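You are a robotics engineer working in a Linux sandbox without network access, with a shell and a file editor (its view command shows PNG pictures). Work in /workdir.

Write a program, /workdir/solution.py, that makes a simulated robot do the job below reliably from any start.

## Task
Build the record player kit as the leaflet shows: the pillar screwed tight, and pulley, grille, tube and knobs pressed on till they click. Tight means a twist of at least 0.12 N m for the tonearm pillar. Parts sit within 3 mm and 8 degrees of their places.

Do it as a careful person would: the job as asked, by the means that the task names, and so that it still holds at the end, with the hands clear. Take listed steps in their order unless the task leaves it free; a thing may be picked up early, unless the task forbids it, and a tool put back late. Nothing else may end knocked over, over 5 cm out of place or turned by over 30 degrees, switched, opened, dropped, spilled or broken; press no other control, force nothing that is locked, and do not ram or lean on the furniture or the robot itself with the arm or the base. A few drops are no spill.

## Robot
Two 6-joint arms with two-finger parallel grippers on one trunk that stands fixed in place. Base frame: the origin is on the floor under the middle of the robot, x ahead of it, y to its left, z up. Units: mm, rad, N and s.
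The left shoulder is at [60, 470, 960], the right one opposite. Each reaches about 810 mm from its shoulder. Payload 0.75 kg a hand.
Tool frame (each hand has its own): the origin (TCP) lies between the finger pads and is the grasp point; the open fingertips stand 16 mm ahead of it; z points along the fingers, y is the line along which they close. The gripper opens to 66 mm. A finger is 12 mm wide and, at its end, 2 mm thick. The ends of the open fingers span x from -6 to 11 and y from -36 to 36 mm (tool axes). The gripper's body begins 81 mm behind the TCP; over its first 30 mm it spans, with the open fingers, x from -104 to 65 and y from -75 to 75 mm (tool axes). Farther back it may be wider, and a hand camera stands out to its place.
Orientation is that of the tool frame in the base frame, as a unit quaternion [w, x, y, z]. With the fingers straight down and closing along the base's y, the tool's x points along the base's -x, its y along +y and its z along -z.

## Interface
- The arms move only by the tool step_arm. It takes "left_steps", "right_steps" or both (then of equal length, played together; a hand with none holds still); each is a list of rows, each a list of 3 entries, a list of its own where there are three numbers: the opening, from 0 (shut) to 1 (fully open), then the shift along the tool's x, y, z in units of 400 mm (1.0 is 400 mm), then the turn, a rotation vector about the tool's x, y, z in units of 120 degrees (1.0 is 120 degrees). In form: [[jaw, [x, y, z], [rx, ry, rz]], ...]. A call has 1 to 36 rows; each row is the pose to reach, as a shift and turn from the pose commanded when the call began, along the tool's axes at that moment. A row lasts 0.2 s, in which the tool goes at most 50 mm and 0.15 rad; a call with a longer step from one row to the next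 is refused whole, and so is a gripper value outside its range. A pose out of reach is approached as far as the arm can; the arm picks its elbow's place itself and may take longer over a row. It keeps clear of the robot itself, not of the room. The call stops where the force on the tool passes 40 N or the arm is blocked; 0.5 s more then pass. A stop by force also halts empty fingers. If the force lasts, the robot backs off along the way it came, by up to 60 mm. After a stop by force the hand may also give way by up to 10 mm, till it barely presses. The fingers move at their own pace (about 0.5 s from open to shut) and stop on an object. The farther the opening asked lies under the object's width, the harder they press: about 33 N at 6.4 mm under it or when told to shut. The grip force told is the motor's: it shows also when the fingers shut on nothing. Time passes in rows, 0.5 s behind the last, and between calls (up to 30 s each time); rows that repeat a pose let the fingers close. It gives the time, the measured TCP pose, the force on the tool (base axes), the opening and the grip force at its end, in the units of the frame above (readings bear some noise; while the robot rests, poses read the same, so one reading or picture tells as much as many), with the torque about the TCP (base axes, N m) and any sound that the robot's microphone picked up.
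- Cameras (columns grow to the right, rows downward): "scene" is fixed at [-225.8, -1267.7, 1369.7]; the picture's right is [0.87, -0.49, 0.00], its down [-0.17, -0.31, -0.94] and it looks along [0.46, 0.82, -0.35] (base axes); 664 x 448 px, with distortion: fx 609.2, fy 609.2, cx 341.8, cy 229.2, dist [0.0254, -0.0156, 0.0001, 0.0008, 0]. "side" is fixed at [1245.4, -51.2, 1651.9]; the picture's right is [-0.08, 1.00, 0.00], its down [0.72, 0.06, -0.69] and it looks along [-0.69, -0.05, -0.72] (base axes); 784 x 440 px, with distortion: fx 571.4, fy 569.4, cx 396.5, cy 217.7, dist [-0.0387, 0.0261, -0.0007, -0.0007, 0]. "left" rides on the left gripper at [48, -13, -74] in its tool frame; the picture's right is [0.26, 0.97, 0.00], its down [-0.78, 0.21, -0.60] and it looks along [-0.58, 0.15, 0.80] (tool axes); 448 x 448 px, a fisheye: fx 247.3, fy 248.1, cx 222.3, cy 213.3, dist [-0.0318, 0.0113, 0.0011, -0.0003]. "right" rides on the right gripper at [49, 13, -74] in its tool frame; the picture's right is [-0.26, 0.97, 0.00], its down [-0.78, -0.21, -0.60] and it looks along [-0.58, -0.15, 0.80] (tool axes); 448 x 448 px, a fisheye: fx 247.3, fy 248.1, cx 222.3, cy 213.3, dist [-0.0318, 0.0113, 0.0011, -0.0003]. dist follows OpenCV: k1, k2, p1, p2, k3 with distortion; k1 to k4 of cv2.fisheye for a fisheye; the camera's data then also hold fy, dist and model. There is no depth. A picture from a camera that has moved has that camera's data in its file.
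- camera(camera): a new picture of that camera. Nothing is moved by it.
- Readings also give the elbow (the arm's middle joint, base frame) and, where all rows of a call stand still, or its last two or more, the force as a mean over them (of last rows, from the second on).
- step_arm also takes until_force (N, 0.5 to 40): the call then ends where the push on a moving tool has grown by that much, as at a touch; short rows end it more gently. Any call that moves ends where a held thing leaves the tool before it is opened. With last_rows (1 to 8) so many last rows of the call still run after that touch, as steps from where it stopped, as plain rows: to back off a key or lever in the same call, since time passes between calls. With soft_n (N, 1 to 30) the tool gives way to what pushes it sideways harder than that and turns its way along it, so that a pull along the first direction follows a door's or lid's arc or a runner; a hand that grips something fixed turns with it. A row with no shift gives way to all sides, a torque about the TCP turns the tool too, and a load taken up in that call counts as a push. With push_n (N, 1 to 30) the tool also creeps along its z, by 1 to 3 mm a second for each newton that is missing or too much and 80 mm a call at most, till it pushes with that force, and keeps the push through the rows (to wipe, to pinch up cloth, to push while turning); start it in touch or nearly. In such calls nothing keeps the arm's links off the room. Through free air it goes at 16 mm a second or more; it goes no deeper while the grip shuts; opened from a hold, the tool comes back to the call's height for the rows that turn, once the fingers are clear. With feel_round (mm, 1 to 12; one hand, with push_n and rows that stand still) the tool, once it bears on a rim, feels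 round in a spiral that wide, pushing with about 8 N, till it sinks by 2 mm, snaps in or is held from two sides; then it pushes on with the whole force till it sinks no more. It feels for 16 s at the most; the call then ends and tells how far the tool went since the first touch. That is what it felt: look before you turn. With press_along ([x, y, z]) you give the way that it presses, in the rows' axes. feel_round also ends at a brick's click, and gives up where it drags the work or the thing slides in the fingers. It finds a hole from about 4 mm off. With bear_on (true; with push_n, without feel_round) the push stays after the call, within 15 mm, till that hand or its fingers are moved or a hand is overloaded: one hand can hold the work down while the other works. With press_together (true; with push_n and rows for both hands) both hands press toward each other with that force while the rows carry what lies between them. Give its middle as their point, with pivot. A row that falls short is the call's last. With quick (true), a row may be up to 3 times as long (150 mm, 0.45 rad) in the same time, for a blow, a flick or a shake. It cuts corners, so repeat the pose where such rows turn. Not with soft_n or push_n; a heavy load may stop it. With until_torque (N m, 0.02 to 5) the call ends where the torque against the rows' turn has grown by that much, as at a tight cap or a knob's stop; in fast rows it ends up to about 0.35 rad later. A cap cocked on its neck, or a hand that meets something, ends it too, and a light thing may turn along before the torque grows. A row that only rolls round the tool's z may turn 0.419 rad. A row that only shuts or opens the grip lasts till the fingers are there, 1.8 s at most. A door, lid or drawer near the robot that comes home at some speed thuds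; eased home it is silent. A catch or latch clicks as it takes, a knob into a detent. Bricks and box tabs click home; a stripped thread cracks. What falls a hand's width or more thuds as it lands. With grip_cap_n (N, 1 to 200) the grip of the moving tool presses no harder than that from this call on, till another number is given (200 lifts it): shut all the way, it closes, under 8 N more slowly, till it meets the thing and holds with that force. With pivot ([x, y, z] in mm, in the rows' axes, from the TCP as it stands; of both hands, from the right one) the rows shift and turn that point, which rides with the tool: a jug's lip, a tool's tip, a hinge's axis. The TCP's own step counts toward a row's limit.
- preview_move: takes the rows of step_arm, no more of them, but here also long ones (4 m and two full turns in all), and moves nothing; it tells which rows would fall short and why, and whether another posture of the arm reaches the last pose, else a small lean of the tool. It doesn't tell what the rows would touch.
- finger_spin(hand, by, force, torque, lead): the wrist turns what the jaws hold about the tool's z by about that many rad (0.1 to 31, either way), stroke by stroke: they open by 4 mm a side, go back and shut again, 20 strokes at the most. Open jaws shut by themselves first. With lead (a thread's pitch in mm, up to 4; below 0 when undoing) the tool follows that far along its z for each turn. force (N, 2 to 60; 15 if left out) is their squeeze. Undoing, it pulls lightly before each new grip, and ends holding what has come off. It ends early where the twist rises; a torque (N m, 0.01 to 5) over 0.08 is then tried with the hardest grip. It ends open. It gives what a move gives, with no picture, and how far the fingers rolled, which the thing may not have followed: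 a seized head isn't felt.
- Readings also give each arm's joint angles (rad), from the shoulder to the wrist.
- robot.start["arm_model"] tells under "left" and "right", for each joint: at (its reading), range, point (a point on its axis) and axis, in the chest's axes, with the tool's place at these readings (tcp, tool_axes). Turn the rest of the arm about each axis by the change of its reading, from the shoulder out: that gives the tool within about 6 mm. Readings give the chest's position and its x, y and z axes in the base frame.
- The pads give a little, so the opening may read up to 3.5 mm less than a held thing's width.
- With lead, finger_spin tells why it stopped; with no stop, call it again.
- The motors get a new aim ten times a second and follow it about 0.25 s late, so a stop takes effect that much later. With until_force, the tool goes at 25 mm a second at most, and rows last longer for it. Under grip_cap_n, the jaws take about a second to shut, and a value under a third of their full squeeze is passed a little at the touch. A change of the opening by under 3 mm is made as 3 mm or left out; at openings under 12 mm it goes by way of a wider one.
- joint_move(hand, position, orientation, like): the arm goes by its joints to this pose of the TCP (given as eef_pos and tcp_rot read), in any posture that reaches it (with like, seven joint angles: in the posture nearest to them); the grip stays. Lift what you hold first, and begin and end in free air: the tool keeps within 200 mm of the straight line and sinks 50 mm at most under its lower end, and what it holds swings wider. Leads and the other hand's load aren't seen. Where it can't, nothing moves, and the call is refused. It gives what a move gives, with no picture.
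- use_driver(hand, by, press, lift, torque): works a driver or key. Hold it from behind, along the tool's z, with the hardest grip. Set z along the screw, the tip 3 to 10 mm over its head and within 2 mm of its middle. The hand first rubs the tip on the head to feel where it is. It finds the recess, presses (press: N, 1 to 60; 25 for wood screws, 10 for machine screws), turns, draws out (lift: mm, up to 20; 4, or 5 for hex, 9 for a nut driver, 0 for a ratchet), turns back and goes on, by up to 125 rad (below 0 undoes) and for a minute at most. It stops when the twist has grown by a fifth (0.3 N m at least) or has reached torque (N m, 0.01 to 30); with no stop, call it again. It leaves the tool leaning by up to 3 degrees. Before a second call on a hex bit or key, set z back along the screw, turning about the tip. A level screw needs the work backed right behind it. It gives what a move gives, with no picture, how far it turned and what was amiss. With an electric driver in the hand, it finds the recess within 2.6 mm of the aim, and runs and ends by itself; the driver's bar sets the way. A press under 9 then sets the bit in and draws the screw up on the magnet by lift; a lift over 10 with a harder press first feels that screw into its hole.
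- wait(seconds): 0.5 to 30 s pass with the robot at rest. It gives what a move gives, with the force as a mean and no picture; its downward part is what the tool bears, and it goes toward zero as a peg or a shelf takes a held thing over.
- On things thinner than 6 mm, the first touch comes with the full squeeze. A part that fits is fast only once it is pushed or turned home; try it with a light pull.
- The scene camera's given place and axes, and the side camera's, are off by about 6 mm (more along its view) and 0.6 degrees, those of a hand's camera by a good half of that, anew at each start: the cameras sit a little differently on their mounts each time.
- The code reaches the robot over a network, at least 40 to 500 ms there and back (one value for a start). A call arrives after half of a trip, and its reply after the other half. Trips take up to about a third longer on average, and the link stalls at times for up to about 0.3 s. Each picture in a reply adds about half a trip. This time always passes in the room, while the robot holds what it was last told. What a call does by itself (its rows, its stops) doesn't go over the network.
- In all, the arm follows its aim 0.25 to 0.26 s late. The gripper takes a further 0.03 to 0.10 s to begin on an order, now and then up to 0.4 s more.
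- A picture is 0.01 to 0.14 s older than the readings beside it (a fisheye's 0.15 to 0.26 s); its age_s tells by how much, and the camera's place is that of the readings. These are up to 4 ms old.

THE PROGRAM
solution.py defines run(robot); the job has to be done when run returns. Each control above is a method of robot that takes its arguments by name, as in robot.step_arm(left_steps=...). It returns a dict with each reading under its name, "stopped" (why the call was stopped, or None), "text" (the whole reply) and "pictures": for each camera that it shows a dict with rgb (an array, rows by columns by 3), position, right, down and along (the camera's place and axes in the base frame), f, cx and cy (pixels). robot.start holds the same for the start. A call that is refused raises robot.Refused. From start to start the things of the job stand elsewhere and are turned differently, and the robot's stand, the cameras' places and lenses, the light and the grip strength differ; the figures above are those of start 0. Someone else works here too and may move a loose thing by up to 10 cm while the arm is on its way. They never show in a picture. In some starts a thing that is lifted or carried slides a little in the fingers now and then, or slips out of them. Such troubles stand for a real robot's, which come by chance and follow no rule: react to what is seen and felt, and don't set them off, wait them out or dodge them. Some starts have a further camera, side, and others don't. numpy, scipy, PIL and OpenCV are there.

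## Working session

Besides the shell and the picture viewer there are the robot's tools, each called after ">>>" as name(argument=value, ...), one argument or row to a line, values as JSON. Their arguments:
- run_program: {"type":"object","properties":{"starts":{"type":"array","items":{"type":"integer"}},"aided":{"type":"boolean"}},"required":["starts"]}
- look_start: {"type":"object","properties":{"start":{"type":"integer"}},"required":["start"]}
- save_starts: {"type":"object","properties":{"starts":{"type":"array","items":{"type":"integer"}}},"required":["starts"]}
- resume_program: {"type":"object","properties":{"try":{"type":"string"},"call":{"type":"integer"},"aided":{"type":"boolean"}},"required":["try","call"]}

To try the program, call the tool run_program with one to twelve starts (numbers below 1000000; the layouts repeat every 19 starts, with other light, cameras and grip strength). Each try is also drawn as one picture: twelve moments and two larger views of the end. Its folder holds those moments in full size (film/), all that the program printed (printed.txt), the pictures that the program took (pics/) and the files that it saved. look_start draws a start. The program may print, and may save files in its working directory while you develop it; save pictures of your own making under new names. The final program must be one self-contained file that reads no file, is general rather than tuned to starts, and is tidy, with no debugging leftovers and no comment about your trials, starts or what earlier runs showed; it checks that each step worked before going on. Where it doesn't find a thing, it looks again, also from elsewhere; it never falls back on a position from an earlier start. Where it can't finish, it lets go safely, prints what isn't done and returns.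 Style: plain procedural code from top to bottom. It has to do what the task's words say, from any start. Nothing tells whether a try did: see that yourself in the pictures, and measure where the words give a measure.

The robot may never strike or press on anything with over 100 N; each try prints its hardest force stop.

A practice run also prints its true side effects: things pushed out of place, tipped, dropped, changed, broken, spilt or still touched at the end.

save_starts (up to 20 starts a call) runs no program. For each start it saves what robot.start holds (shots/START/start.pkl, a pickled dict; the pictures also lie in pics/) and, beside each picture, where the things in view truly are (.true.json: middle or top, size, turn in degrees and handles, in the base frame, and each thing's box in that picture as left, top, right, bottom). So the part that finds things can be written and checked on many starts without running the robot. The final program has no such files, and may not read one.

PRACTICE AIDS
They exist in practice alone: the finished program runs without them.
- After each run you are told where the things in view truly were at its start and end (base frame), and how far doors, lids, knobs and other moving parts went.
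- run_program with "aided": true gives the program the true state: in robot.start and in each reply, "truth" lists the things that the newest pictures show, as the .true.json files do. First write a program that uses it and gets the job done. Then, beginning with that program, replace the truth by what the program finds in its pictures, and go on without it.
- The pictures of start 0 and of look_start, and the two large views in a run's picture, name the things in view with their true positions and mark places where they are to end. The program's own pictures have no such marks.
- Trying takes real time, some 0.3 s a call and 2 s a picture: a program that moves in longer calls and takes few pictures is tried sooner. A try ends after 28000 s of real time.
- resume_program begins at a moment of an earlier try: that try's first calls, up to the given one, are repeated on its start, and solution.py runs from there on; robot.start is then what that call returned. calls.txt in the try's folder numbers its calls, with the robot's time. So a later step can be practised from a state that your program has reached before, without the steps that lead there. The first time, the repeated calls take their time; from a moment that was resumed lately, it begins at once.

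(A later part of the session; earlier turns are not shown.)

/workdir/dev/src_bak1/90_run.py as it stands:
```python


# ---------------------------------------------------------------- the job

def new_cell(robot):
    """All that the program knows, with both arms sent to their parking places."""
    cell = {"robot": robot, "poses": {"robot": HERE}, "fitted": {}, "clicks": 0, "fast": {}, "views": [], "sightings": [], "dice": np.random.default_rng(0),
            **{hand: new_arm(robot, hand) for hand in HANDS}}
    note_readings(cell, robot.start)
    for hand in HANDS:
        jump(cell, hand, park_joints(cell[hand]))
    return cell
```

```bash
cd /workdir; cat src/70_handling.py | head -420
```

```text
# ---------------------------------------------------------------- keeping track of the work

def assembly(cell, without=None):
    """The shape of the plinth with the parts on it."""
    return join(SHAPES["plinth"], *[moved(shape_of(name), place) for name, place in cell["fitted"].items() if name != without])


def forget(cell, name):
    """Drop what is known of a part and of those that sit on it."""
    if name in cell["poses"]:
        cell["last seen"][name] = middle(name, cell["poses"].pop(name))
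    cell["fitted"].pop(name, None)
    cell["done"].discard(name)
    for other in [other for other in cell["fitted"] if KIT[other]["parent"] == name]:
        forget(cell, other)


def set_plinth(cell, pose):
    plinth = on_table(*pose[:2, 3], heading(pose[:3, 0]))
    cell["poses"].update({name: plinth @ place for name, place in cell["fitted"].items()}, plinth=plinth)


def held_solids(arm):
    return placed(shape_of(arm["held"])["solids"], arm["tool"] @ arm["held pose"]) if arm["held"] else NO_SOLIDS


def track_plinth(cell, view):
    """The pose in which a view shows the plinth, which may have been moved, or None if it doesn't show it."""
    shape, blockers = assembly(cell), np.concatenate([held_solids(cell[view["hand"]]), SHAPES["robot"]["solids"]])
    best, seen = LIKELY, None
    for guess in plinth_guesses(cell, view):
        pose = refine([view], shape, guess, stiffness([0.004, 0.004, 0.05], [10, 10, 2]), blockers, (14, 8, 5, 3, 2, 1.5))[0]
        score = agreement([view], shape, pose, blockers)
        if score > best:
            best, seen = 1.15 * score, pose
        if score > SURE:
            break
    if seen is not None:
        set_plinth(cell, seen)
    return seen


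def locate_plinth(cell, hand):
    """Look for the plinth, from elsewhere if it doesn't show from where the hand is."""
    view = look(cell, hand)
    for _ in range(4):
        if track_plinth(cell, view) is not None:
            return
        view = look_over(cell, hand, ring_round(cell["poses"]["plinth"][:3, 3], 150), 1, level(cell["dice"].uniform(0, 7, 1)) + 2 * UP)[0]
    raise Setback("the plinth doesn't show")


def approach(cell, hand, tool):
    """Go to a place above a tool pose on the plinth and look. Gives that pose as this hand must take it."""
    arm, hold = cell[hand], inverse(cell["poses"]["plinth"]) @ tool
    arm["jaw"] = JAW_OPEN
    travel(cell, hand, joints_for(arm, offset(tool, STANDOFF * UP)))
    plinth = track_plinth(cell, look(cell, hand))
    if plinth is None or length((plinth @ hold - tool)[:3, 3]) > 15:
        raise Setback("the plinth is not where it was")
    return plinth @ hold


# ---------------------------------------------------------------- sliding the plinth

PLINTH_DRAG = 11.0


def slide_plinth(cell, stands):
    """Draw the empty plinth through these poses by the web between two of its holes."""
    hand, hold, stands = plan_slide(cell, stands)
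    arm, poses = cell[hand], cell["poses"]
    tool = approach(cell, hand, poses["plinth"] @ hold)
    grasp(cell, hand, tool, "plinth", 36, 44)
    hold = inverse(poses["plinth"]) @ arm["tool"]
    for start, end in zip(stands, stands[1:]):
        push = PLINTH_DRAG * unit(end[:3, 3] - start[:3, 3]) + 2 * UP
        if length(push - arm["push"]) > 2:
            set_push(cell, hand, push)
        if arm["width"] < 28 or not glide(cell, hand, end @ hold, 15):
            break
        set_plinth(cell, arm["tool"] @ inverse(hold))
    set_push(cell, hand, 0 * UP)
    set_jaw(cell, hand, 53)
    back_off(cell, hand, 70)
    locate_plinth(cell, hand)


# ---------------------------------------------------------------- handling parts

CLOSE_UP = (12, 8, 5, 3, 2)    # how far from their expected places the edges of a near part are sought, in pixels
CHAMFER = 0.6                  # how far off the outline of a near part may seem for the light on its chamfers


def set_jaw(cell, hand, opening):
    cell[hand]["jaw"] = opening
    hold_still(cell, hand, 2)


def set_push(cell, hand, push):
    """Let the tool push with this force from where it is."""
    arm = cell[hand]
    arm["push"], arm["way"] = push, np.zeros(6)
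    return play(cell, hand, np.linspace(arm["aim"], arm["joints"] + sag(arm, arm["joints"]), 3)[1:])


def grasp(cell, hand, tool, name, width, span):
    """Bring the tool to a pose along its fingers, and shut them on a thing that is from width to span wide."""
    arm = cell[hand]
    arm["jaw"] = span + SPARE
    glide(cell, hand, tool @ shift(0, 0, -24), afresh=True)
    steer(cell, hand, tool, PINCH, tool[:3, 2], 5, 4.5)
    set_jaw(cell, hand, 0)
    if not width - 4.5 < arm["width"] < span + 5.5:
        let_go(cell, hand)
        raise Setback(f"the fingers missed the {name}")


def back_off(cell, hand, distance):
    arm = cell[hand]
    glide(cell, hand, arm["tool"] @ shift(0, 0, -distance), 15)
    if arm["astray"]:
        jump(cell, hand, arm["joints"])


def pick_up(cell, name, plan):
    """Look closely at a part and take it as planned."""
    hand, shape, expected = plan["hand"], shape_of(name), cell["poses"][name]
    arm = cell[hand]
    if np.isinf(plan["cost"]):
        (forget if name in cell["fitted"] else rake)(cell, name)
        raise Setback(f"the {name} couldn't be taken as it lay")
    arm["jaw"] = JAW_OPEN
    travel(cell, hand, joints_for(arm, plan["tool"] @ shift(0, 0, -STANDOFF)))
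    view = look(cell, hand)
    others = near(obstacles(cell, (name, *TRAYS)), middle(name, expected), 120)
    seen = refine([view], shape, expected, gliding(name, expected, 0.008, 1.5), others, CLOSE_UP, CHAMFER)[0]
    forget(cell, name)
    if agreement([view], shape, seen, others) < EXPECTED:
        raise Setback(f"the {name} is not where it was")
    grasp(cell, hand, seen @ inverse(expected) @ plan["tool"], name, plan["width"], plan["span"])
    arm["held"], arm["held pose"], arm["grip"] = name, inverse(plan["hold"]), plan["width"]
    cell["searches"][name] = cell["pressed"][name] = 0
    glide(cell, hand, offset(arm["tool"], (35 + radius_of(name) / 2) * UP), 12, afresh=True)
    if name == "platter":    # it swings square to the fingers
        sight_held(cell, look(cell, hand))


def rake(cell, name):
    """Draw a part toward a free place, with the shut fingers hooked over it as far as they reach."""
    pose, nail = cell["poses"][name], np.array([8.5, 0, FINGERTIP[2]])
    centre, hull = middle(name, pose), transform(pose, shape_of(name)["hull"])
    hand = nearest_hand(cell, centre)
    arm, way = cell[hand], (free_place(cell, (hand,), name) - centre) * [1, 1, 0]
    bearing, height = heading(centre - arm["shoulder"][:3, 3]), hull[:, 2].max() - centre[2]
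    forget(cell, name)
    behind, leans = np.reshape(np.meshgrid(np.arange(0, ((centre - hull) @ unit(way)).max() + 7, 1.5), np.arange(0, 1.1, 0.02)), (2, -1))
    tools = tool_pose(centre + (height - 3) * UP - np.outer(behind, unit(way)), bearing, leans) @ shift(*-nail)
    good = within_limits(joints_for(arm, tools) + [0, 0, 0, 0, 0.12, 0]) & (clearance(obstacles(cell), tools, hand_points(0), 3) > 0)
    if not good.any() or length(way) < 60:
        return
    best = np.where(good, behind - 10 * leans, -np.inf).argmax()
    arm["jaw"] = cell["searches"][name] = 0
    travel(cell, hand, joints_for(arm, offset(tools[best], STANDOFF * UP)))
    glide(cell, hand, offset(tools[best], 15 * UP), afresh=True)
    steer(cell, hand, offset(tools[best], -height * UP), nail, -UP, 3, 3)
    glide(cell, hand, tool_pose(transform(arm["tool"], nail) + 50 * unit(way), bearing, 0.8 * leans[best]) @ shift(*-nail), 5)
    glide(cell, hand, offset(arm["tool"], STANDOFF * UP), afresh=True)


def let_go(cell, hand):
    arm = cell[hand]
    arm["held"], arm["jaw"] = None, arm["width"] + SPARE + 1
    hold_still(cell, hand, 2, grip_cap_n=200)
    back_off(cell, hand, STANDOFF)


def sight_held(cell, view):
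    """Correct where the held part lies in the hand, in which it may have slipped. The tilt of a short part shows only from its side."""
    arm = cell[view["hand"]]
    shape, pose = shape_of(arm["held"]), arm["held pose"]
    pinch = shift(*-PINCH) @ pose
    lever = np.kron(np.eye(2), pinch[:3, :3])
    lever[3:, :3] = np.cross(pinch[:3, 3], pinch[:3, :3].T).T
    broadside = length(np.cross(unit(arm["mount"][:3, 3] - PINCH), pose[:3, 2]))
    swing = 0.01 + 0.1 * broadside ** 4 + 0.03 * (radius_of(arm["held"]) > 28)
    trust = lever.T @ stiffness([0.004, swing, 0.004], [1.5, 0.4, 1.5]) @ lever
    slips = [HERE, *turn("y", [-0.5, -0.22, 0.22, 0.5]), *shift([-5, 5, 0, 0], 0, [0, 0, -5, 5])]
    fits = [refine([view], shape, view["tool"] @ shift(*PINCH) @ slip @ pinch, trust, NO_SOLIDS, CLOSE_UP, CHAMFER)[0] for slip in slips]
    scores = [agreement([view], shape, fit) + 0.12 * (slip is HERE) for fit, slip in zip(fits, slips)]
    arm["held pose"] = inverse(view["tool"]) @ fits[np.argmax(scores)]


def put_down(cell, hand, pose):
    """Lay the held part on the table."""
    arm = cell[hand]
    name = arm["held"]
    travel(cell, hand, joints_for(arm, offset(pose @ inverse(arm["held pose"]), 40 * UP)))
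    sight_held(cell, look(cell, hand))
    tool = pose @ inverse(arm["held pose"])
    glide(cell, hand, offset(tool, 20 * UP), 14, afresh=True)
    steer(cell, hand, offset(tool, -4 * UP), PINCH, -UP, 3.5, 2.5)
    let_go(cell, hand)
    cell["poses"][name] = pose


def put_aside(cell, hand):
    """Lay the held part on a free patch of the table, at rest if its hold allows that. It has to be looked for then."""
    arm = cell[hand]
    name, arm["grip"] = arm["held"], arm["width"]
    resting = (staging_poses(cell, (hand,), name)[:, None] @ spins_of(name)).reshape(-1, 4, 4)
    as_held = set_down(name, turn("z", spaced(-np.pi, np.pi, 0.3)) @ arm["tool"] @ arm["held pose"], free_place(cell, (hand,), name), TABLE)
    poses = np.vstack([as_held, resting])
    costs = awkwardness(cell, hand, offset(poses @ inverse(arm["held pose"]), 3 * UP), np.array([arm["grip"]]), ())
    costs[:len(as_held)] += 3
    put_down(cell, hand, poses[costs.argmin()])
    forget(cell, name)


def peek_pose(cell, hand, tool, spot):
    """The tool pose nearest to a given one from which the camera sees a spot past the fingers and the held part."""
    arm = cell[hand]
    view = dict(arm["open view"], joints=arm["joints"], width=arm["width"])
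    place_view(arm, view)
    tools = offset(tool, (np.arange(0, 250, 12)[:, None, None] * level(np.arange(16) * np.pi / 8)).reshape(-1, 3))
    tools = tools[within_limits(joints_for(arm, tools)) & (clearance(obstacles(cell), tools, carried_points(arm), 12) > 10)]
    for peek in tools:
        points = transform(arm["tool"] @ inverse(peek), ring_round(spot, 14))
        if sample(view["free"], project(view, points)).all() and not hidden(held_solids(arm), view["pose"][:3, 3], points).any():
            return peek
    return tool


# ---------------------------------------------------------------- fitting parts

TIGHT = 0.21    # N m as read: the twist that is asked for and the wrist's own friction


def lead_in(cell, hand, goal, axis):
    """Edge the held part toward its goal, and feel round for the way in where it bears on a rim. Tells whether it went in."""
    arm, kit = cell[hand], KIT[cell[hand]["held"]]
    depth, point, tool = kit["depth"], arm["held pose"][:3, 3], goal @ inverse(arm["held pose"])
    short = depth - 5.5 + steer(cell, hand, offset(tool, (5.5 - depth) * axis), point, axis, 1.8, 2.5)
    print("entry", transform(arm["tool"], point) - goal[:3, 3] + depth * axis, cell["reply"][hand + "_ft_force"])
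    sunk = 0.0
    if short > depth - 4.8:
        hold_still(cell, hand, 2, push_n=4, feel_round=4, press_along=(axis @ arm["read"][:3, :3]).tolist())
        jump(cell, hand, arm["joints"])
        sunk = short - (goal[:3, 3] - transform(arm["tool"], point)) @ axis
        print("felt", transform(arm["tool"], point) - goal[:3, 3] + depth * axis, cell["reply"][hand + "_ft_force"])
        if short - sunk > depth - (4 if sunk < 2 else 1.5):
            return False
    beyond = -1 if kit["parent"] == "tonearm" else 3
    short = steer(cell, hand, offset(arm["tool"], (short - sunk + beyond) * axis), point, axis, 3.5, 5) - beyond
    print("left", transform(arm["tool"], point) - goal[:3, 3], cell["reply"][hand + "_ft_force"])
    return axis[2] < -0.5 or short < 6


def pressing_costs(cell, hand, name, opening):
    """Tool poses that set the fingertips on top of a part, and their costs."""
    body = placed(shape_of(name)["solids"], cell["poses"][name])[-1 if name == "tube" else 0]
    spot = body["frame"][:3, 3] + body["frame"][:3, 2] * np.sign(body["frame"][2, 2]) * body["half"][2]
    bearings, leans, spins = np.reshape(np.meshgrid(spaced(0, 2 * np.pi, 0.3), np.arange(0, 0.9, 0.12), np.arange(4) * np.pi / 2), (3, -1))
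    tools = tool_pose(spot, bearings, leans, spins) @ shift(*-FINGERTIP)
    return tools, (awkwardness(cell, hand, tools, np.array([opening]), (name,)) + joints_for(cell[hand], tools)[:, 1] + 3 * leans ** 2
                   + opening * np.abs(tools[:, 2, 1]) / 2 + 3 * np.abs(tools[:, :2, 0] @ body["frame"][:2, 2]))


def touch(cell, hand, tool, opening):
    """Lower the fingertips onto a part on the plinth."""
    tool = approach(cell, hand, tool)
    set_jaw(cell, hand, opening)
    glide(cell, hand, offset(tool, 15 * UP), afresh=True)
    steer(cell, hand, offset(tool, -10 * UP), FINGERTIP, -UP, 3.5, 4)


def hold_down(cell, hand, tool):
    """Let the other hand bear on the tonearm's hub, so that this one can press at a tool pose without tipping the tonearm."""
    helper = OTHER[hand]
    tools, costs = pressing_costs(cell, helper, "tonearm", 0)
    busy = np.concatenate([placed(SHAPES["hand"]["solids"], offset(tool, rise * UP)) for rise in (0, 50)])
    touch(cell, helper, tools[(costs + (50 - clearance(busy, tools, hand_points(JAW_OPEN), 50)) ** 2 / 300).argmin()], 0)
    set_push(cell, helper, -20 * UP)
    cell["poses"]["hand"], cell[helper]["parked"] = cell[helper]["tool"], True


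def ease_off(cell):
    """Take back each hand that presses on something."""
    cell["poses"].pop("hand", None)
    for hand in sorted(HANDS, key=lambda hand: cell[hand]["parked"]):
        if cell[hand]["push"].any():
            set_push(cell, hand, 0 * UP)
            let_go(cell, hand)
            cell[hand]["parked"] = False


def press(cell, name):
    """Press with the fingertips on a part that stands in its seat, harder and harder till it clicks.
    One that has stuck before is rocked as well."""
    opening = 0 if KIT[name]["click"] else min(1.1 * shape_of(name)["solids"]["half"][0, 0], 24)
    hands = [hand for hand in HANDS if not cell[hand]["push"].any()]
    tools, costs = map(np.array, zip(*[pressing_costs(cell, hand, name, opening) for hand in hands]))
    side, best = np.unravel_index(costs.argmin(), costs.shape)
    hand, arm, tool = hands[side], cell[hands[side]], tools[side, best]
    if name == "cartridge" and len(hands) == 2:
        hold_down(cell, hand, tool)
    clicks, lowest = cell["clicks"], transform(tool, FINGERTIP)[2] - seat_error(cell, name)[1] - 6
    if name == "tube":    # its top is round, so it is pushed by its sides
        tool, lowest = approach(cell, hand, offset(tool, -24 * UP)), lowest - 32
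        grasp(cell, hand, tool, name, 20, 20)
    else:
        touch(cell, hand, tool, opening)
    for force in range(12, 56, 4):
        going = set_push(cell, hand, -force * UP)
        if not going or cell["clicks"] > clicks or arm["load"] > 31 or transform(arm["tool"], FINGERTIP)[2] < lowest:
            break
    if going and arm["load"] > 31 and cell["pressed"][name] > 1 and name not in TOP_HEAVY:
        for push in ring_round((6 - force) * UP, 9):
            set_push(cell, hand, push)
            print("rock", transform(arm["tool"], FINGERTIP) - transform(tool, FINGERTIP), cell["reply"][hand + "_ft_force"])
    print("pressed", force, transform(arm["tool"], FINGERTIP) - transform(tool, FINGERTIP), cell["reply"][hand + "_ft_force"])
    cell["fast"][name] |= cell["clicks"] > clicks
    ease_off(cell)


def roll(cell, hand, angle):
    """Turn the tool about its fingers. Gives the twist that it then meets."""
    arm = cell[hand]
    play(cell, hand, np.linspace(arm["aim"], arm["aim"] + angle * np.eye(6)[5], int(abs(angle) / 0.4) + 2)[1:])
    return arm["twist"]


def screw_tight(cell, name):
    """Take a part that stands in its threaded hole from straight above, and turn it stroke by stroke. It is run down
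    in a light grip, which slips harmlessly, and tried in a hard one. It is tight when it resists twice in a row."""
    grip, width = KIT[name]["grips"][0]
    tool = tool_pose((seat_of(cell, name) @ grip)[:3, 3] + 3 * UP)
    hand = nearest_hand(cell, tool[:3, 3])
    arm, twists = cell[hand], [0, 0]
    tool = approach(cell, hand, tool @ turn("z", -2.6 - joints_for(arm, tool)[5]))
    while len(twists) < 10 and min(twists[-2:]) < TIGHT:
        arm["jaw"] = width + SPARE
        hold_still(cell, hand, 2, grip_cap_n=18)
        roll(cell, hand, -2.8 - arm["joints"][5])
        grasp(cell, hand, tool, name, width, width)
        roll(cell, hand, 4.7)
        hold_still(cell, hand, 2, grip_cap_n=200)
        tries = [roll(cell, hand, 0.06) for _ in range(6) if arm["twist"] < 0.45]
        twists.append(np.median(tries[-3:] + [arm["twist"]]))
        print(tries, to_twist(inverse(tool) @ arm["tool"])[3:])
    cell["fast"][name] = min(twists[-2:]) >= TIGHT
    let_go(cell, hand)


def sight_seat(cell, view, plinth):
    """Where a view shows the held part's seat, given where it shows the plinth. The tonearm swings, so it is fitted anew."""
    arm = cell[view["hand"]]
    kit = KIT[arm["held"]]
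    parent = plinth @ cell["fitted"].get(kit["parent"], HERE)
    if kit["parent"] == "tonearm":
        parent = refine([view], SHAPES["tonearm"], parent, stiffness([0.002, 0.01, 0.04], [1, 1, 0.2]), held_solids(arm), CLOSE_UP)[0]
        cell["fitted"]["tonearm"] = inverse(plinth) @ parent
    return parent @ kit["seat"]


def put_in(cell, hand, pose):
    """Lead the held part into its seat, trying round it if need be, and let go."""
    arm = cell[hand]
    name, clicks = arm["held"], cell["clicks"]
    kit, seat = KIT[name], seat_of(cell, name)
    spin = inverse(seat) @ pose
    far, close = shift(0, 0, kit["depth"] + np.array([28, 11])) @ spin
    travel(cell, hand, joints_for(arm, peek_pose(cell, hand, seat @ far @ inverse(arm["held pose"]), seat[:3, 3])))
    view = look(cell, hand)
    plinth = track_plinth(cell, view)
    if plinth is None or length((seat_of(cell, name) - seat)[:3, 3]) > 15:
        raise Setback("the plinth is not where it was")
    sight_held(cell, view)
    seat = sight_seat(cell, view, plinth)
    travel(cell, hand, joints_for(arm, seat @ far @ inverse(arm["held pose"])))
    for attempt in range(4):
        glide(cell, hand, seat @ close @ inverse(arm["held pose"]), 14, afresh=True)
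        view = look(cell, hand)
        sight_held(cell, view)
        plinth = refine([view], assembly(cell), plinth, stiffness(0.002, 0.6), held_solids(arm))[0]
        seat = sight_seat(cell, view, plinth)
        if lead_in(cell, hand, seat @ shift(*1.2 * np.sqrt(attempt) * level(2.4 * attempt)) @ spin, -seat[:3, 2]):
            cell["fast"][name] = cell["clicks"] > clicks
            let_go(cell, hand)
            cell["fitted"][name] = inverse(plinth) @ seat @ spin
            set_plinth(cell, plinth)
            return
        glide(cell, hand, seat @ far @ inverse(arm["held pose"]), 14, afresh=True)
    raise Setback(f"the {name} doesn't go in")


def inspect(cell, name):
    """Look at a part on the plinth from several sides and note its pose, or forget it if the part isn't there."""
    shape, poses, views = shape_of(name), cell["poses"], []
    centre = middle(name, poses[name])
    for view in look_over(cell, active_hand(cell, centre), ring_round(centre, radius_of(name)), 3, ring_round(UP, 1)):
        plinth = track_plinth(cell, view)
        if plinth is not None:
            views.append(dict(view, pose=inverse(plinth) @ view["pose"]))
    if not views:
        raise Setback("the plinth is not where it was")
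    others, outward = assembly(cell, name)["solids"], (inverse(poses["plinth"]) @ seat_of(cell, name))[:3, 2]
    place = offset(cell["fitted"][name], -seat_error(cell, name)[1] * outward)
    fits = [refine(views, shape, offset(place, proud * outward), stiffness(0.04, 2), others, slack=0.3)[0]
            for proud in np.arange(0, KIT[name]["depth"] + 3, 4)]
    scores = [agreement(views, shape, fit, others) for fit in fits]
    cell["fitted"][name] = fits[np.argmax(scores)]
    set_plinth(cell, poses["plinth"])
    cell["unchecked"].discard(name)
    if max(scores) < EXPECTED:
        forget(cell, name)
```

```bash
cd /workdir; tail -8 src/70_handling.py; cat src/90_run.py src/40_calibration.py
```

```text
        forget(cell, name)


def seat_error(cell, name):
    """How far a part lies beside its seat and stands out of it, and how much it leans."""
    pose = inverse(seat_of(cell, name)) @ cell["poses"][name]
    miss = middle(name, pose) - middle(name, HERE)
    return length(miss[:2]), miss[2], np.arccos(min(abs(pose[2, 2]) if KIT[name]["reversible"] else pose[2, 2], 1))


# ---------------------------------------------------------------- the job

STEPS = ("survey", "plinth", *KIT)
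EXPOSED = {"idler", "hub", "platter", "adapter", "rest", "tonearm", "counterweight", "cartridge"}    # parts that a knock may unseat
PATIENCE = 24    # how many actions a step may take


def new_cell(robot):
    """All that the program knows."""
    cell = {
        "robot": robot, "dice": np.random.default_rng(0), "clicks": 0,
        "views": [], "sightings": [],    # of the survey
        "poses": {"robot": HERE},        # of the things whose places are known
        "last seen": {},                 # places of the other parts
        "fitted": {},                    # poses of the parts on the plinth, in its frame
        "unchecked": set(),              # those of them that need a look
        "fast": dict.fromkeys(KIT, False),    # whether a part has clicked or is tight
        "done": set(), "searches": Counter(), "pressed": Counter(),
        **{hand: new_arm(robot, hand) for hand in HANDS}}
    note_readings(cell, robot.start)
    return cell


def seek(cell, name):
    """Look for a part round the place where it was last seen, farther afield each time. Whatever else has moved there is found anew."""
    poses, last = cell["poses"], cell["last seen"].get(name)
    cell["searches"][name] += 1
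    if cell["searches"][name] == 1 and last is not None and KIT[name]["parent"] in cell["done"]:
        if length((last - middle(name, seat_of(cell, name)))[:2]) < 30 + radius_of(name) / 2:
            cell["fitted"][name] = inverse(poses["plinth"]) @ seat_of(cell, name)
            set_plinth(cell, poses["plinth"])
            inspect(cell, name)
            if name in poses:
                return
    views, radius = [], 130 * cell["searches"][name] ** 2
    for hand in HANDS:
        places = np.array([place for place in reachable_field(cell, hand) if nearest_hand(cell, place) == hand
                           and (last is None or length((place - last)[:2]) < radius)])
        if len(places) > 5:
            views += look_over(cell, hand, places, 2 + len(places) // 35)
    for view in best_views(views, poses["plinth"][:3, 3], 130, 1):
        track_plinth(cell, view)
    for tray in TRAYS:
        showing = best_views(views, poses[tray][:3, 3], 120, 4)
        if showing:
            moved_tray = find_furniture(cell, tray, showing, poses[tray][:3, 3])
            if agreement(showing, SHAPES[tray], moved_tray) > 1.3 * agreement(showing, SHAPES[tray], poses[tray]):
                poses[tray] = moved_tray
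    for other in KIT.keys() & poses.keys() - cell["fitted"].keys():
        showing = best_views(views, middle(other, poses[other]), radius_of(other), 3)
        if len(showing) == 3 and not still_there(cell, other, showing):
            forget(cell, other)
    for other in SEARCH_ORDER:
        if other not in poses:
            spot(cell, other, views)


def draw_plinth_near(cell):
    """Take the next action that brings the plinth into easy reach."""
    stands, in_the_way = plan_way(cell)
    lost = [name for name in KIT if name not in cell["poses"] and cell["searches"][name] < 2]
    if lost:
        seek(cell, lost[0])
    elif length((stands[-1] - stands[0])[:3, 3]) < 40 or cell["pressed"]["plinth"] > 4:
        cell["done"].add("plinth")
    elif in_the_way:
        holds, widths, poor = holds_of(in_the_way[0])
        plan = best_grasp(cell, in_the_way[0], holds, widths, dict.fromkeys(HANDS, poor))
        pick_up(cell, in_the_way[0], plan)
        put_aside(dict(cell, poses={**cell["poses"], "plinth 1": stands[len(stands) // 2], "plinth 2": stands[-1]}), plan["hand"])
    else:
        cell["pressed"]["plinth"] += 1
        slide_plinth(cell, stands)


def carry(cell, name):
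    """Take a part to its seat, or to the next stop on the way there."""
    plan = plan_pick(cell, name)
    hand = plan["hand"]
    pick_up(cell, name, plan)
    pose, final = plan_put(cell, hand, plan["stops"])
    if not final:
        put_down(cell, hand, pose)
    elif name == "cartridge":
        hold_down(cell, hand, pose @ inverse(cell[hand]["held pose"]))
        put_in(cell, hand, pose)
        press(cell, name)
    else:
        put_in(cell, hand, pose)


def install(cell, name):
    """Take the next action toward a part's sitting home in its seat."""
    kit, pressed = KIT[name], cell["pressed"][name]
    aside, proud, lean = seat_error(cell, name) if name in cell["fitted"] else (np.inf,) * 3
    fast = cell["fast"][name] if kit["click"] or name == "pillar" else True
    if name not in cell["poses"]:
        seek(cell, name)
    elif fast and np.hypot(aside, proud) < (2.8 if pressed else 2) and lean < (0.05 if name == "bush" and pressed < 3 else 0.1):
        cell["done"].add(name)
        if kit["round"]:
            cell["fitted"][name] = inverse(cell["poses"]["plinth"]) @ seat_of(cell, name)
            set_plinth(cell, cell["poses"]["plinth"])
        if name == STEPS[-1]:
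            cell["unchecked"] |= EXPOSED
    elif name == "pulley" and pressed > (proud > 0) and proud < 1.5 and lean < 0.3:    # it clicks only one way up
        cell["fitted"][name] = flipped(name, cell["fitted"][name])
        set_plinth(cell, cell["poses"]["plinth"])
    elif pressed < (5 if name == "bush" else 3) and name != "counterweight" and aside < 6 and proud < kit["depth"] - 1.5 and lean < 0.3:
        cell["unchecked"].add(name)
        cell["pressed"][name] += 1
        (screw_tight if name == "pillar" else press)(cell, name)
    else:
        cell["unchecked"].add(name)
        carry(cell, name)


def empty_hands(cell):
    """Take both hands off the work, and lay aside what they still hold."""
    ease_off(cell)
    for hand in HANDS:
        arm = cell[hand]
        if arm["held"] and arm["width"] > 2.5:
            put_aside(cell, hand)
        elif arm["held"]:
            let_go(cell, hand)


def build(cell):
    """Work through the steps, one action at a time. After a setback the work so far is checked and, if need be, done again."""
    actions, shaken = Counter(), False
    while max(actions.values(), default=0) < PATIENCE:
        covered = {"idler", "hub"} if "platter" in cell["fitted"] else set()
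        unchecked = [name for name in KIT if name in cell["fitted"] and name in cell["unchecked"] - covered]
        step = next((step for step in STEPS if step not in cell["done"]), None)
        if not step and not unchecked:
            return
        try:
            empty_hands(cell)
            if shaken and step != "survey":
                locate_plinth(cell, active_hand(cell, cell["poses"]["plinth"][:3, 3]))
                shaken = False
            elif unchecked:
                cell["done"].discard(unchecked[0])
                inspect(cell, unchecked[0])
            else:
                actions[step] += 1
                if step == "survey":
                    survey(cell)
                    cell["done"].add(step)
                elif step == "plinth":
                    draw_plinth_near(cell)
                else:
                    install(cell, step)
        except (Setback, cell["robot"].Refused) as trouble:
            print("Setback:", trouble)
            actions[step] += 1
            shaken = True
            if any(cell[hand]["held"] and floor_at(cell, cell[hand]["tool"][:3, 3]) > TABLE + TRAY_HEIGHT for hand in HANDS):
                cell["unchecked"] |= EXPOSED


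def run(robot):
    cell = new_cell(robot)
    try:
        for hand in HANDS:
            jump(cell, hand, park_joints(cell[hand]))
        build(cell)
        empty_hands(cell)
    except (Setback, robot.Refused) as trouble:
        print("Stopped:", trouble)
    for hand in HANDS:
        park(cell, hand)
    left = [name for name in KIT if name not in cell["done"]]
    print("Not done: " + ", ".join(left) if left else "The record player is built.")


# ---------------------------------------------------------------- calibration

ARM_DOUBT = np.r_[0.02, 0.02, 0.03, 0.05, 0.05, 0.05, 0.006, 0.006, 3, 3, 5, 0.006, 0.006, 0.006, 4, 4, 4]


def set_errors(arm, errors):
    """Take on joint offsets and errors in the poses of the arm's base and of its camera."""
    arm["errors"], arm["offsets"] = errors, errors[:6]
    arm["base"] = arm["shoulder"] @ from_twist(np.insert(errors[6:11], 2, 0.0))
    arm["mount"] = arm["given_mount"] @ from_twist(errors[11:])


def on_table(x, y, yaw):
    """The pose of the plinth as it stands on the table."""
    return shift(x, y, TABLE + PLINTH_HEIGHT) @ turn("z", yaw)


def plinth_guesses(cell, view):
    """Where a view may show the plinth, the most likely first."""
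    shape, plinth = SHAPES["plinth"], cell["poses"].get("plinth")
    if plinth is None:
        yield from search([view], shape, on_table(510, 40, spaced(0, 2 * np.pi, 0.08)), 220, 8, 3)
    else:
        yield plinth
        yield from search([view], shape, plinth @ turn("z", np.arange(-0.45, 0.46, 0.045)), 130, 6, 1)


def sight_plinth(cell, view):
    """Where a view's camera sees the plinth and how surely, or None if it doesn't see it clearly."""
    shape, best, sighting = SHAPES["plinth"], 0.35, None
    for guess in plinth_guesses(cell, view):
        pose, information = refine([view], shape, guess, stiffness(0.05, 20), reaches=(12, 8, 5, 3, 2, 1.5))
        doubt = np.linalg.inv(information + stiffness(1, 1000)) + np.linalg.inv(stiffness(0.002, 0.4))
        score = agreement([view], shape, pose)
        if score > best and np.trace(doubt[3:, 3:]) < 4.0:
            best, sighting = score, {"hand": view["hand"], "joints": view["joints"], "seen": inverse(view["pose"]) @ pose,
                                     "weight": np.linalg.cholesky(np.linalg.inv(doubt)).T}
        if best > 0.55:
            break
    return sighting


def plinth_misses(cell, errors, stands):
    """How far each sighting of the plinth, and each hand's fingertips, lie from where they should be."""
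    for hand, own in zip(HANDS, np.split(errors, 2)):
        set_errors(cell[hand], own)
    base, offsets, mount = (np.array([cell[one["hand"]][key] for one in cell["sightings"]]) for key in ("base", "offsets", "mount"))
    joints, seen, weight = (np.array([one[key] for one in cell["sightings"]]) for key in ("joints", "seen", "weight"))
    miss = inverse(base @ arm_frames(joints + offsets)[-1] @ mount @ seen) @ on_table(*stands.T)
    tips = [np.r_[0, 0, 0, (cell[hand]["mount"] @ cell[hand]["fingertips"])[:3, 3] / 0.25]
            for hand in HANDS if "fingertips" in cell[hand]]
    return np.vstack([dot(weight, to_twist(miss)[:, None]), *tips])


def solve_calibration(cell):
    """Find the errors of both arms that bring the sightings of the plinth together. The plinth may have been
    moved between any two of them; a move that comes out small is taken for none."""
    count, plinth = len(cell["sightings"]), cell["poses"]["plinth"]
    errors, doubt = np.r_[cell["left"]["errors"], cell["right"]["errors"]], np.r_[ARM_DOUBT, ARM_DOUBT]
    moves, leeway = np.zeros((count, 3)), np.full(count, 8.0)
    moves[0] = *plinth[:2, 3], heading(plinth[:3, 0])
    for tolerance in (1e3, 30, 10, 4, 2, 2, 2, 2):
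        stands = moves.cumsum(0)
        misses = plinth_misses(cell, errors, stands)
        by_error = [plinth_misses(cell, errors + nudge, stands) - misses for nudge in np.eye(len(errors)) * 1e-6]
        by_stand = [plinth_misses(cell, errors, stands + nudge) - misses for nudge in np.eye(3) * 1e-6]
        slopes = np.array(by_error + [slope * later[:, None] for later in np.tri(len(misses), count).T for slope in by_stand]) * 1e6
        weights = 1 / np.sqrt(1 + np.mean(misses ** 2, 1, keepdims=True) / tolerance ** 2)
        slopes, trust = (slopes * weights).reshape(len(slopes), -1), np.r_[doubt, np.outer(np.r_[1e6, leeway[1:]], [1, 1, 0.003]).ravel()] ** -2
        step = np.linalg.solve(slopes @ slopes.T + np.diag(trust), slopes @ (misses * weights).ravel() + trust * np.r_[errors, moves.ravel()])
        errors, moves = errors - step[:len(errors)], moves - step[len(errors):].reshape(-1, 3)
        leeway = 0.01 + length(moves * [1, 1, 200]) ** 2 / 12
    plinth_misses(cell, errors, moves.cumsum(0))
    cell["poses"]["plinth"] = on_table(*moves.sum(0))
    for view in cell["views"]:
        place_view(cell[view["hand"]], view)
    return moves


def learn_from(cell, view):
    """Add what a view shows of the plinth to the calibration. Tells whether it shows it."""
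    cell["views"].append(view)
    sighting = sight_plinth(cell, view)
    if sighting:
        cell["poses"].setdefault("plinth", view["pose"] @ sighting["seen"])
        cell["sightings"].append(sighting)
        solve_calibration(cell)
    return bool(sighting)
```

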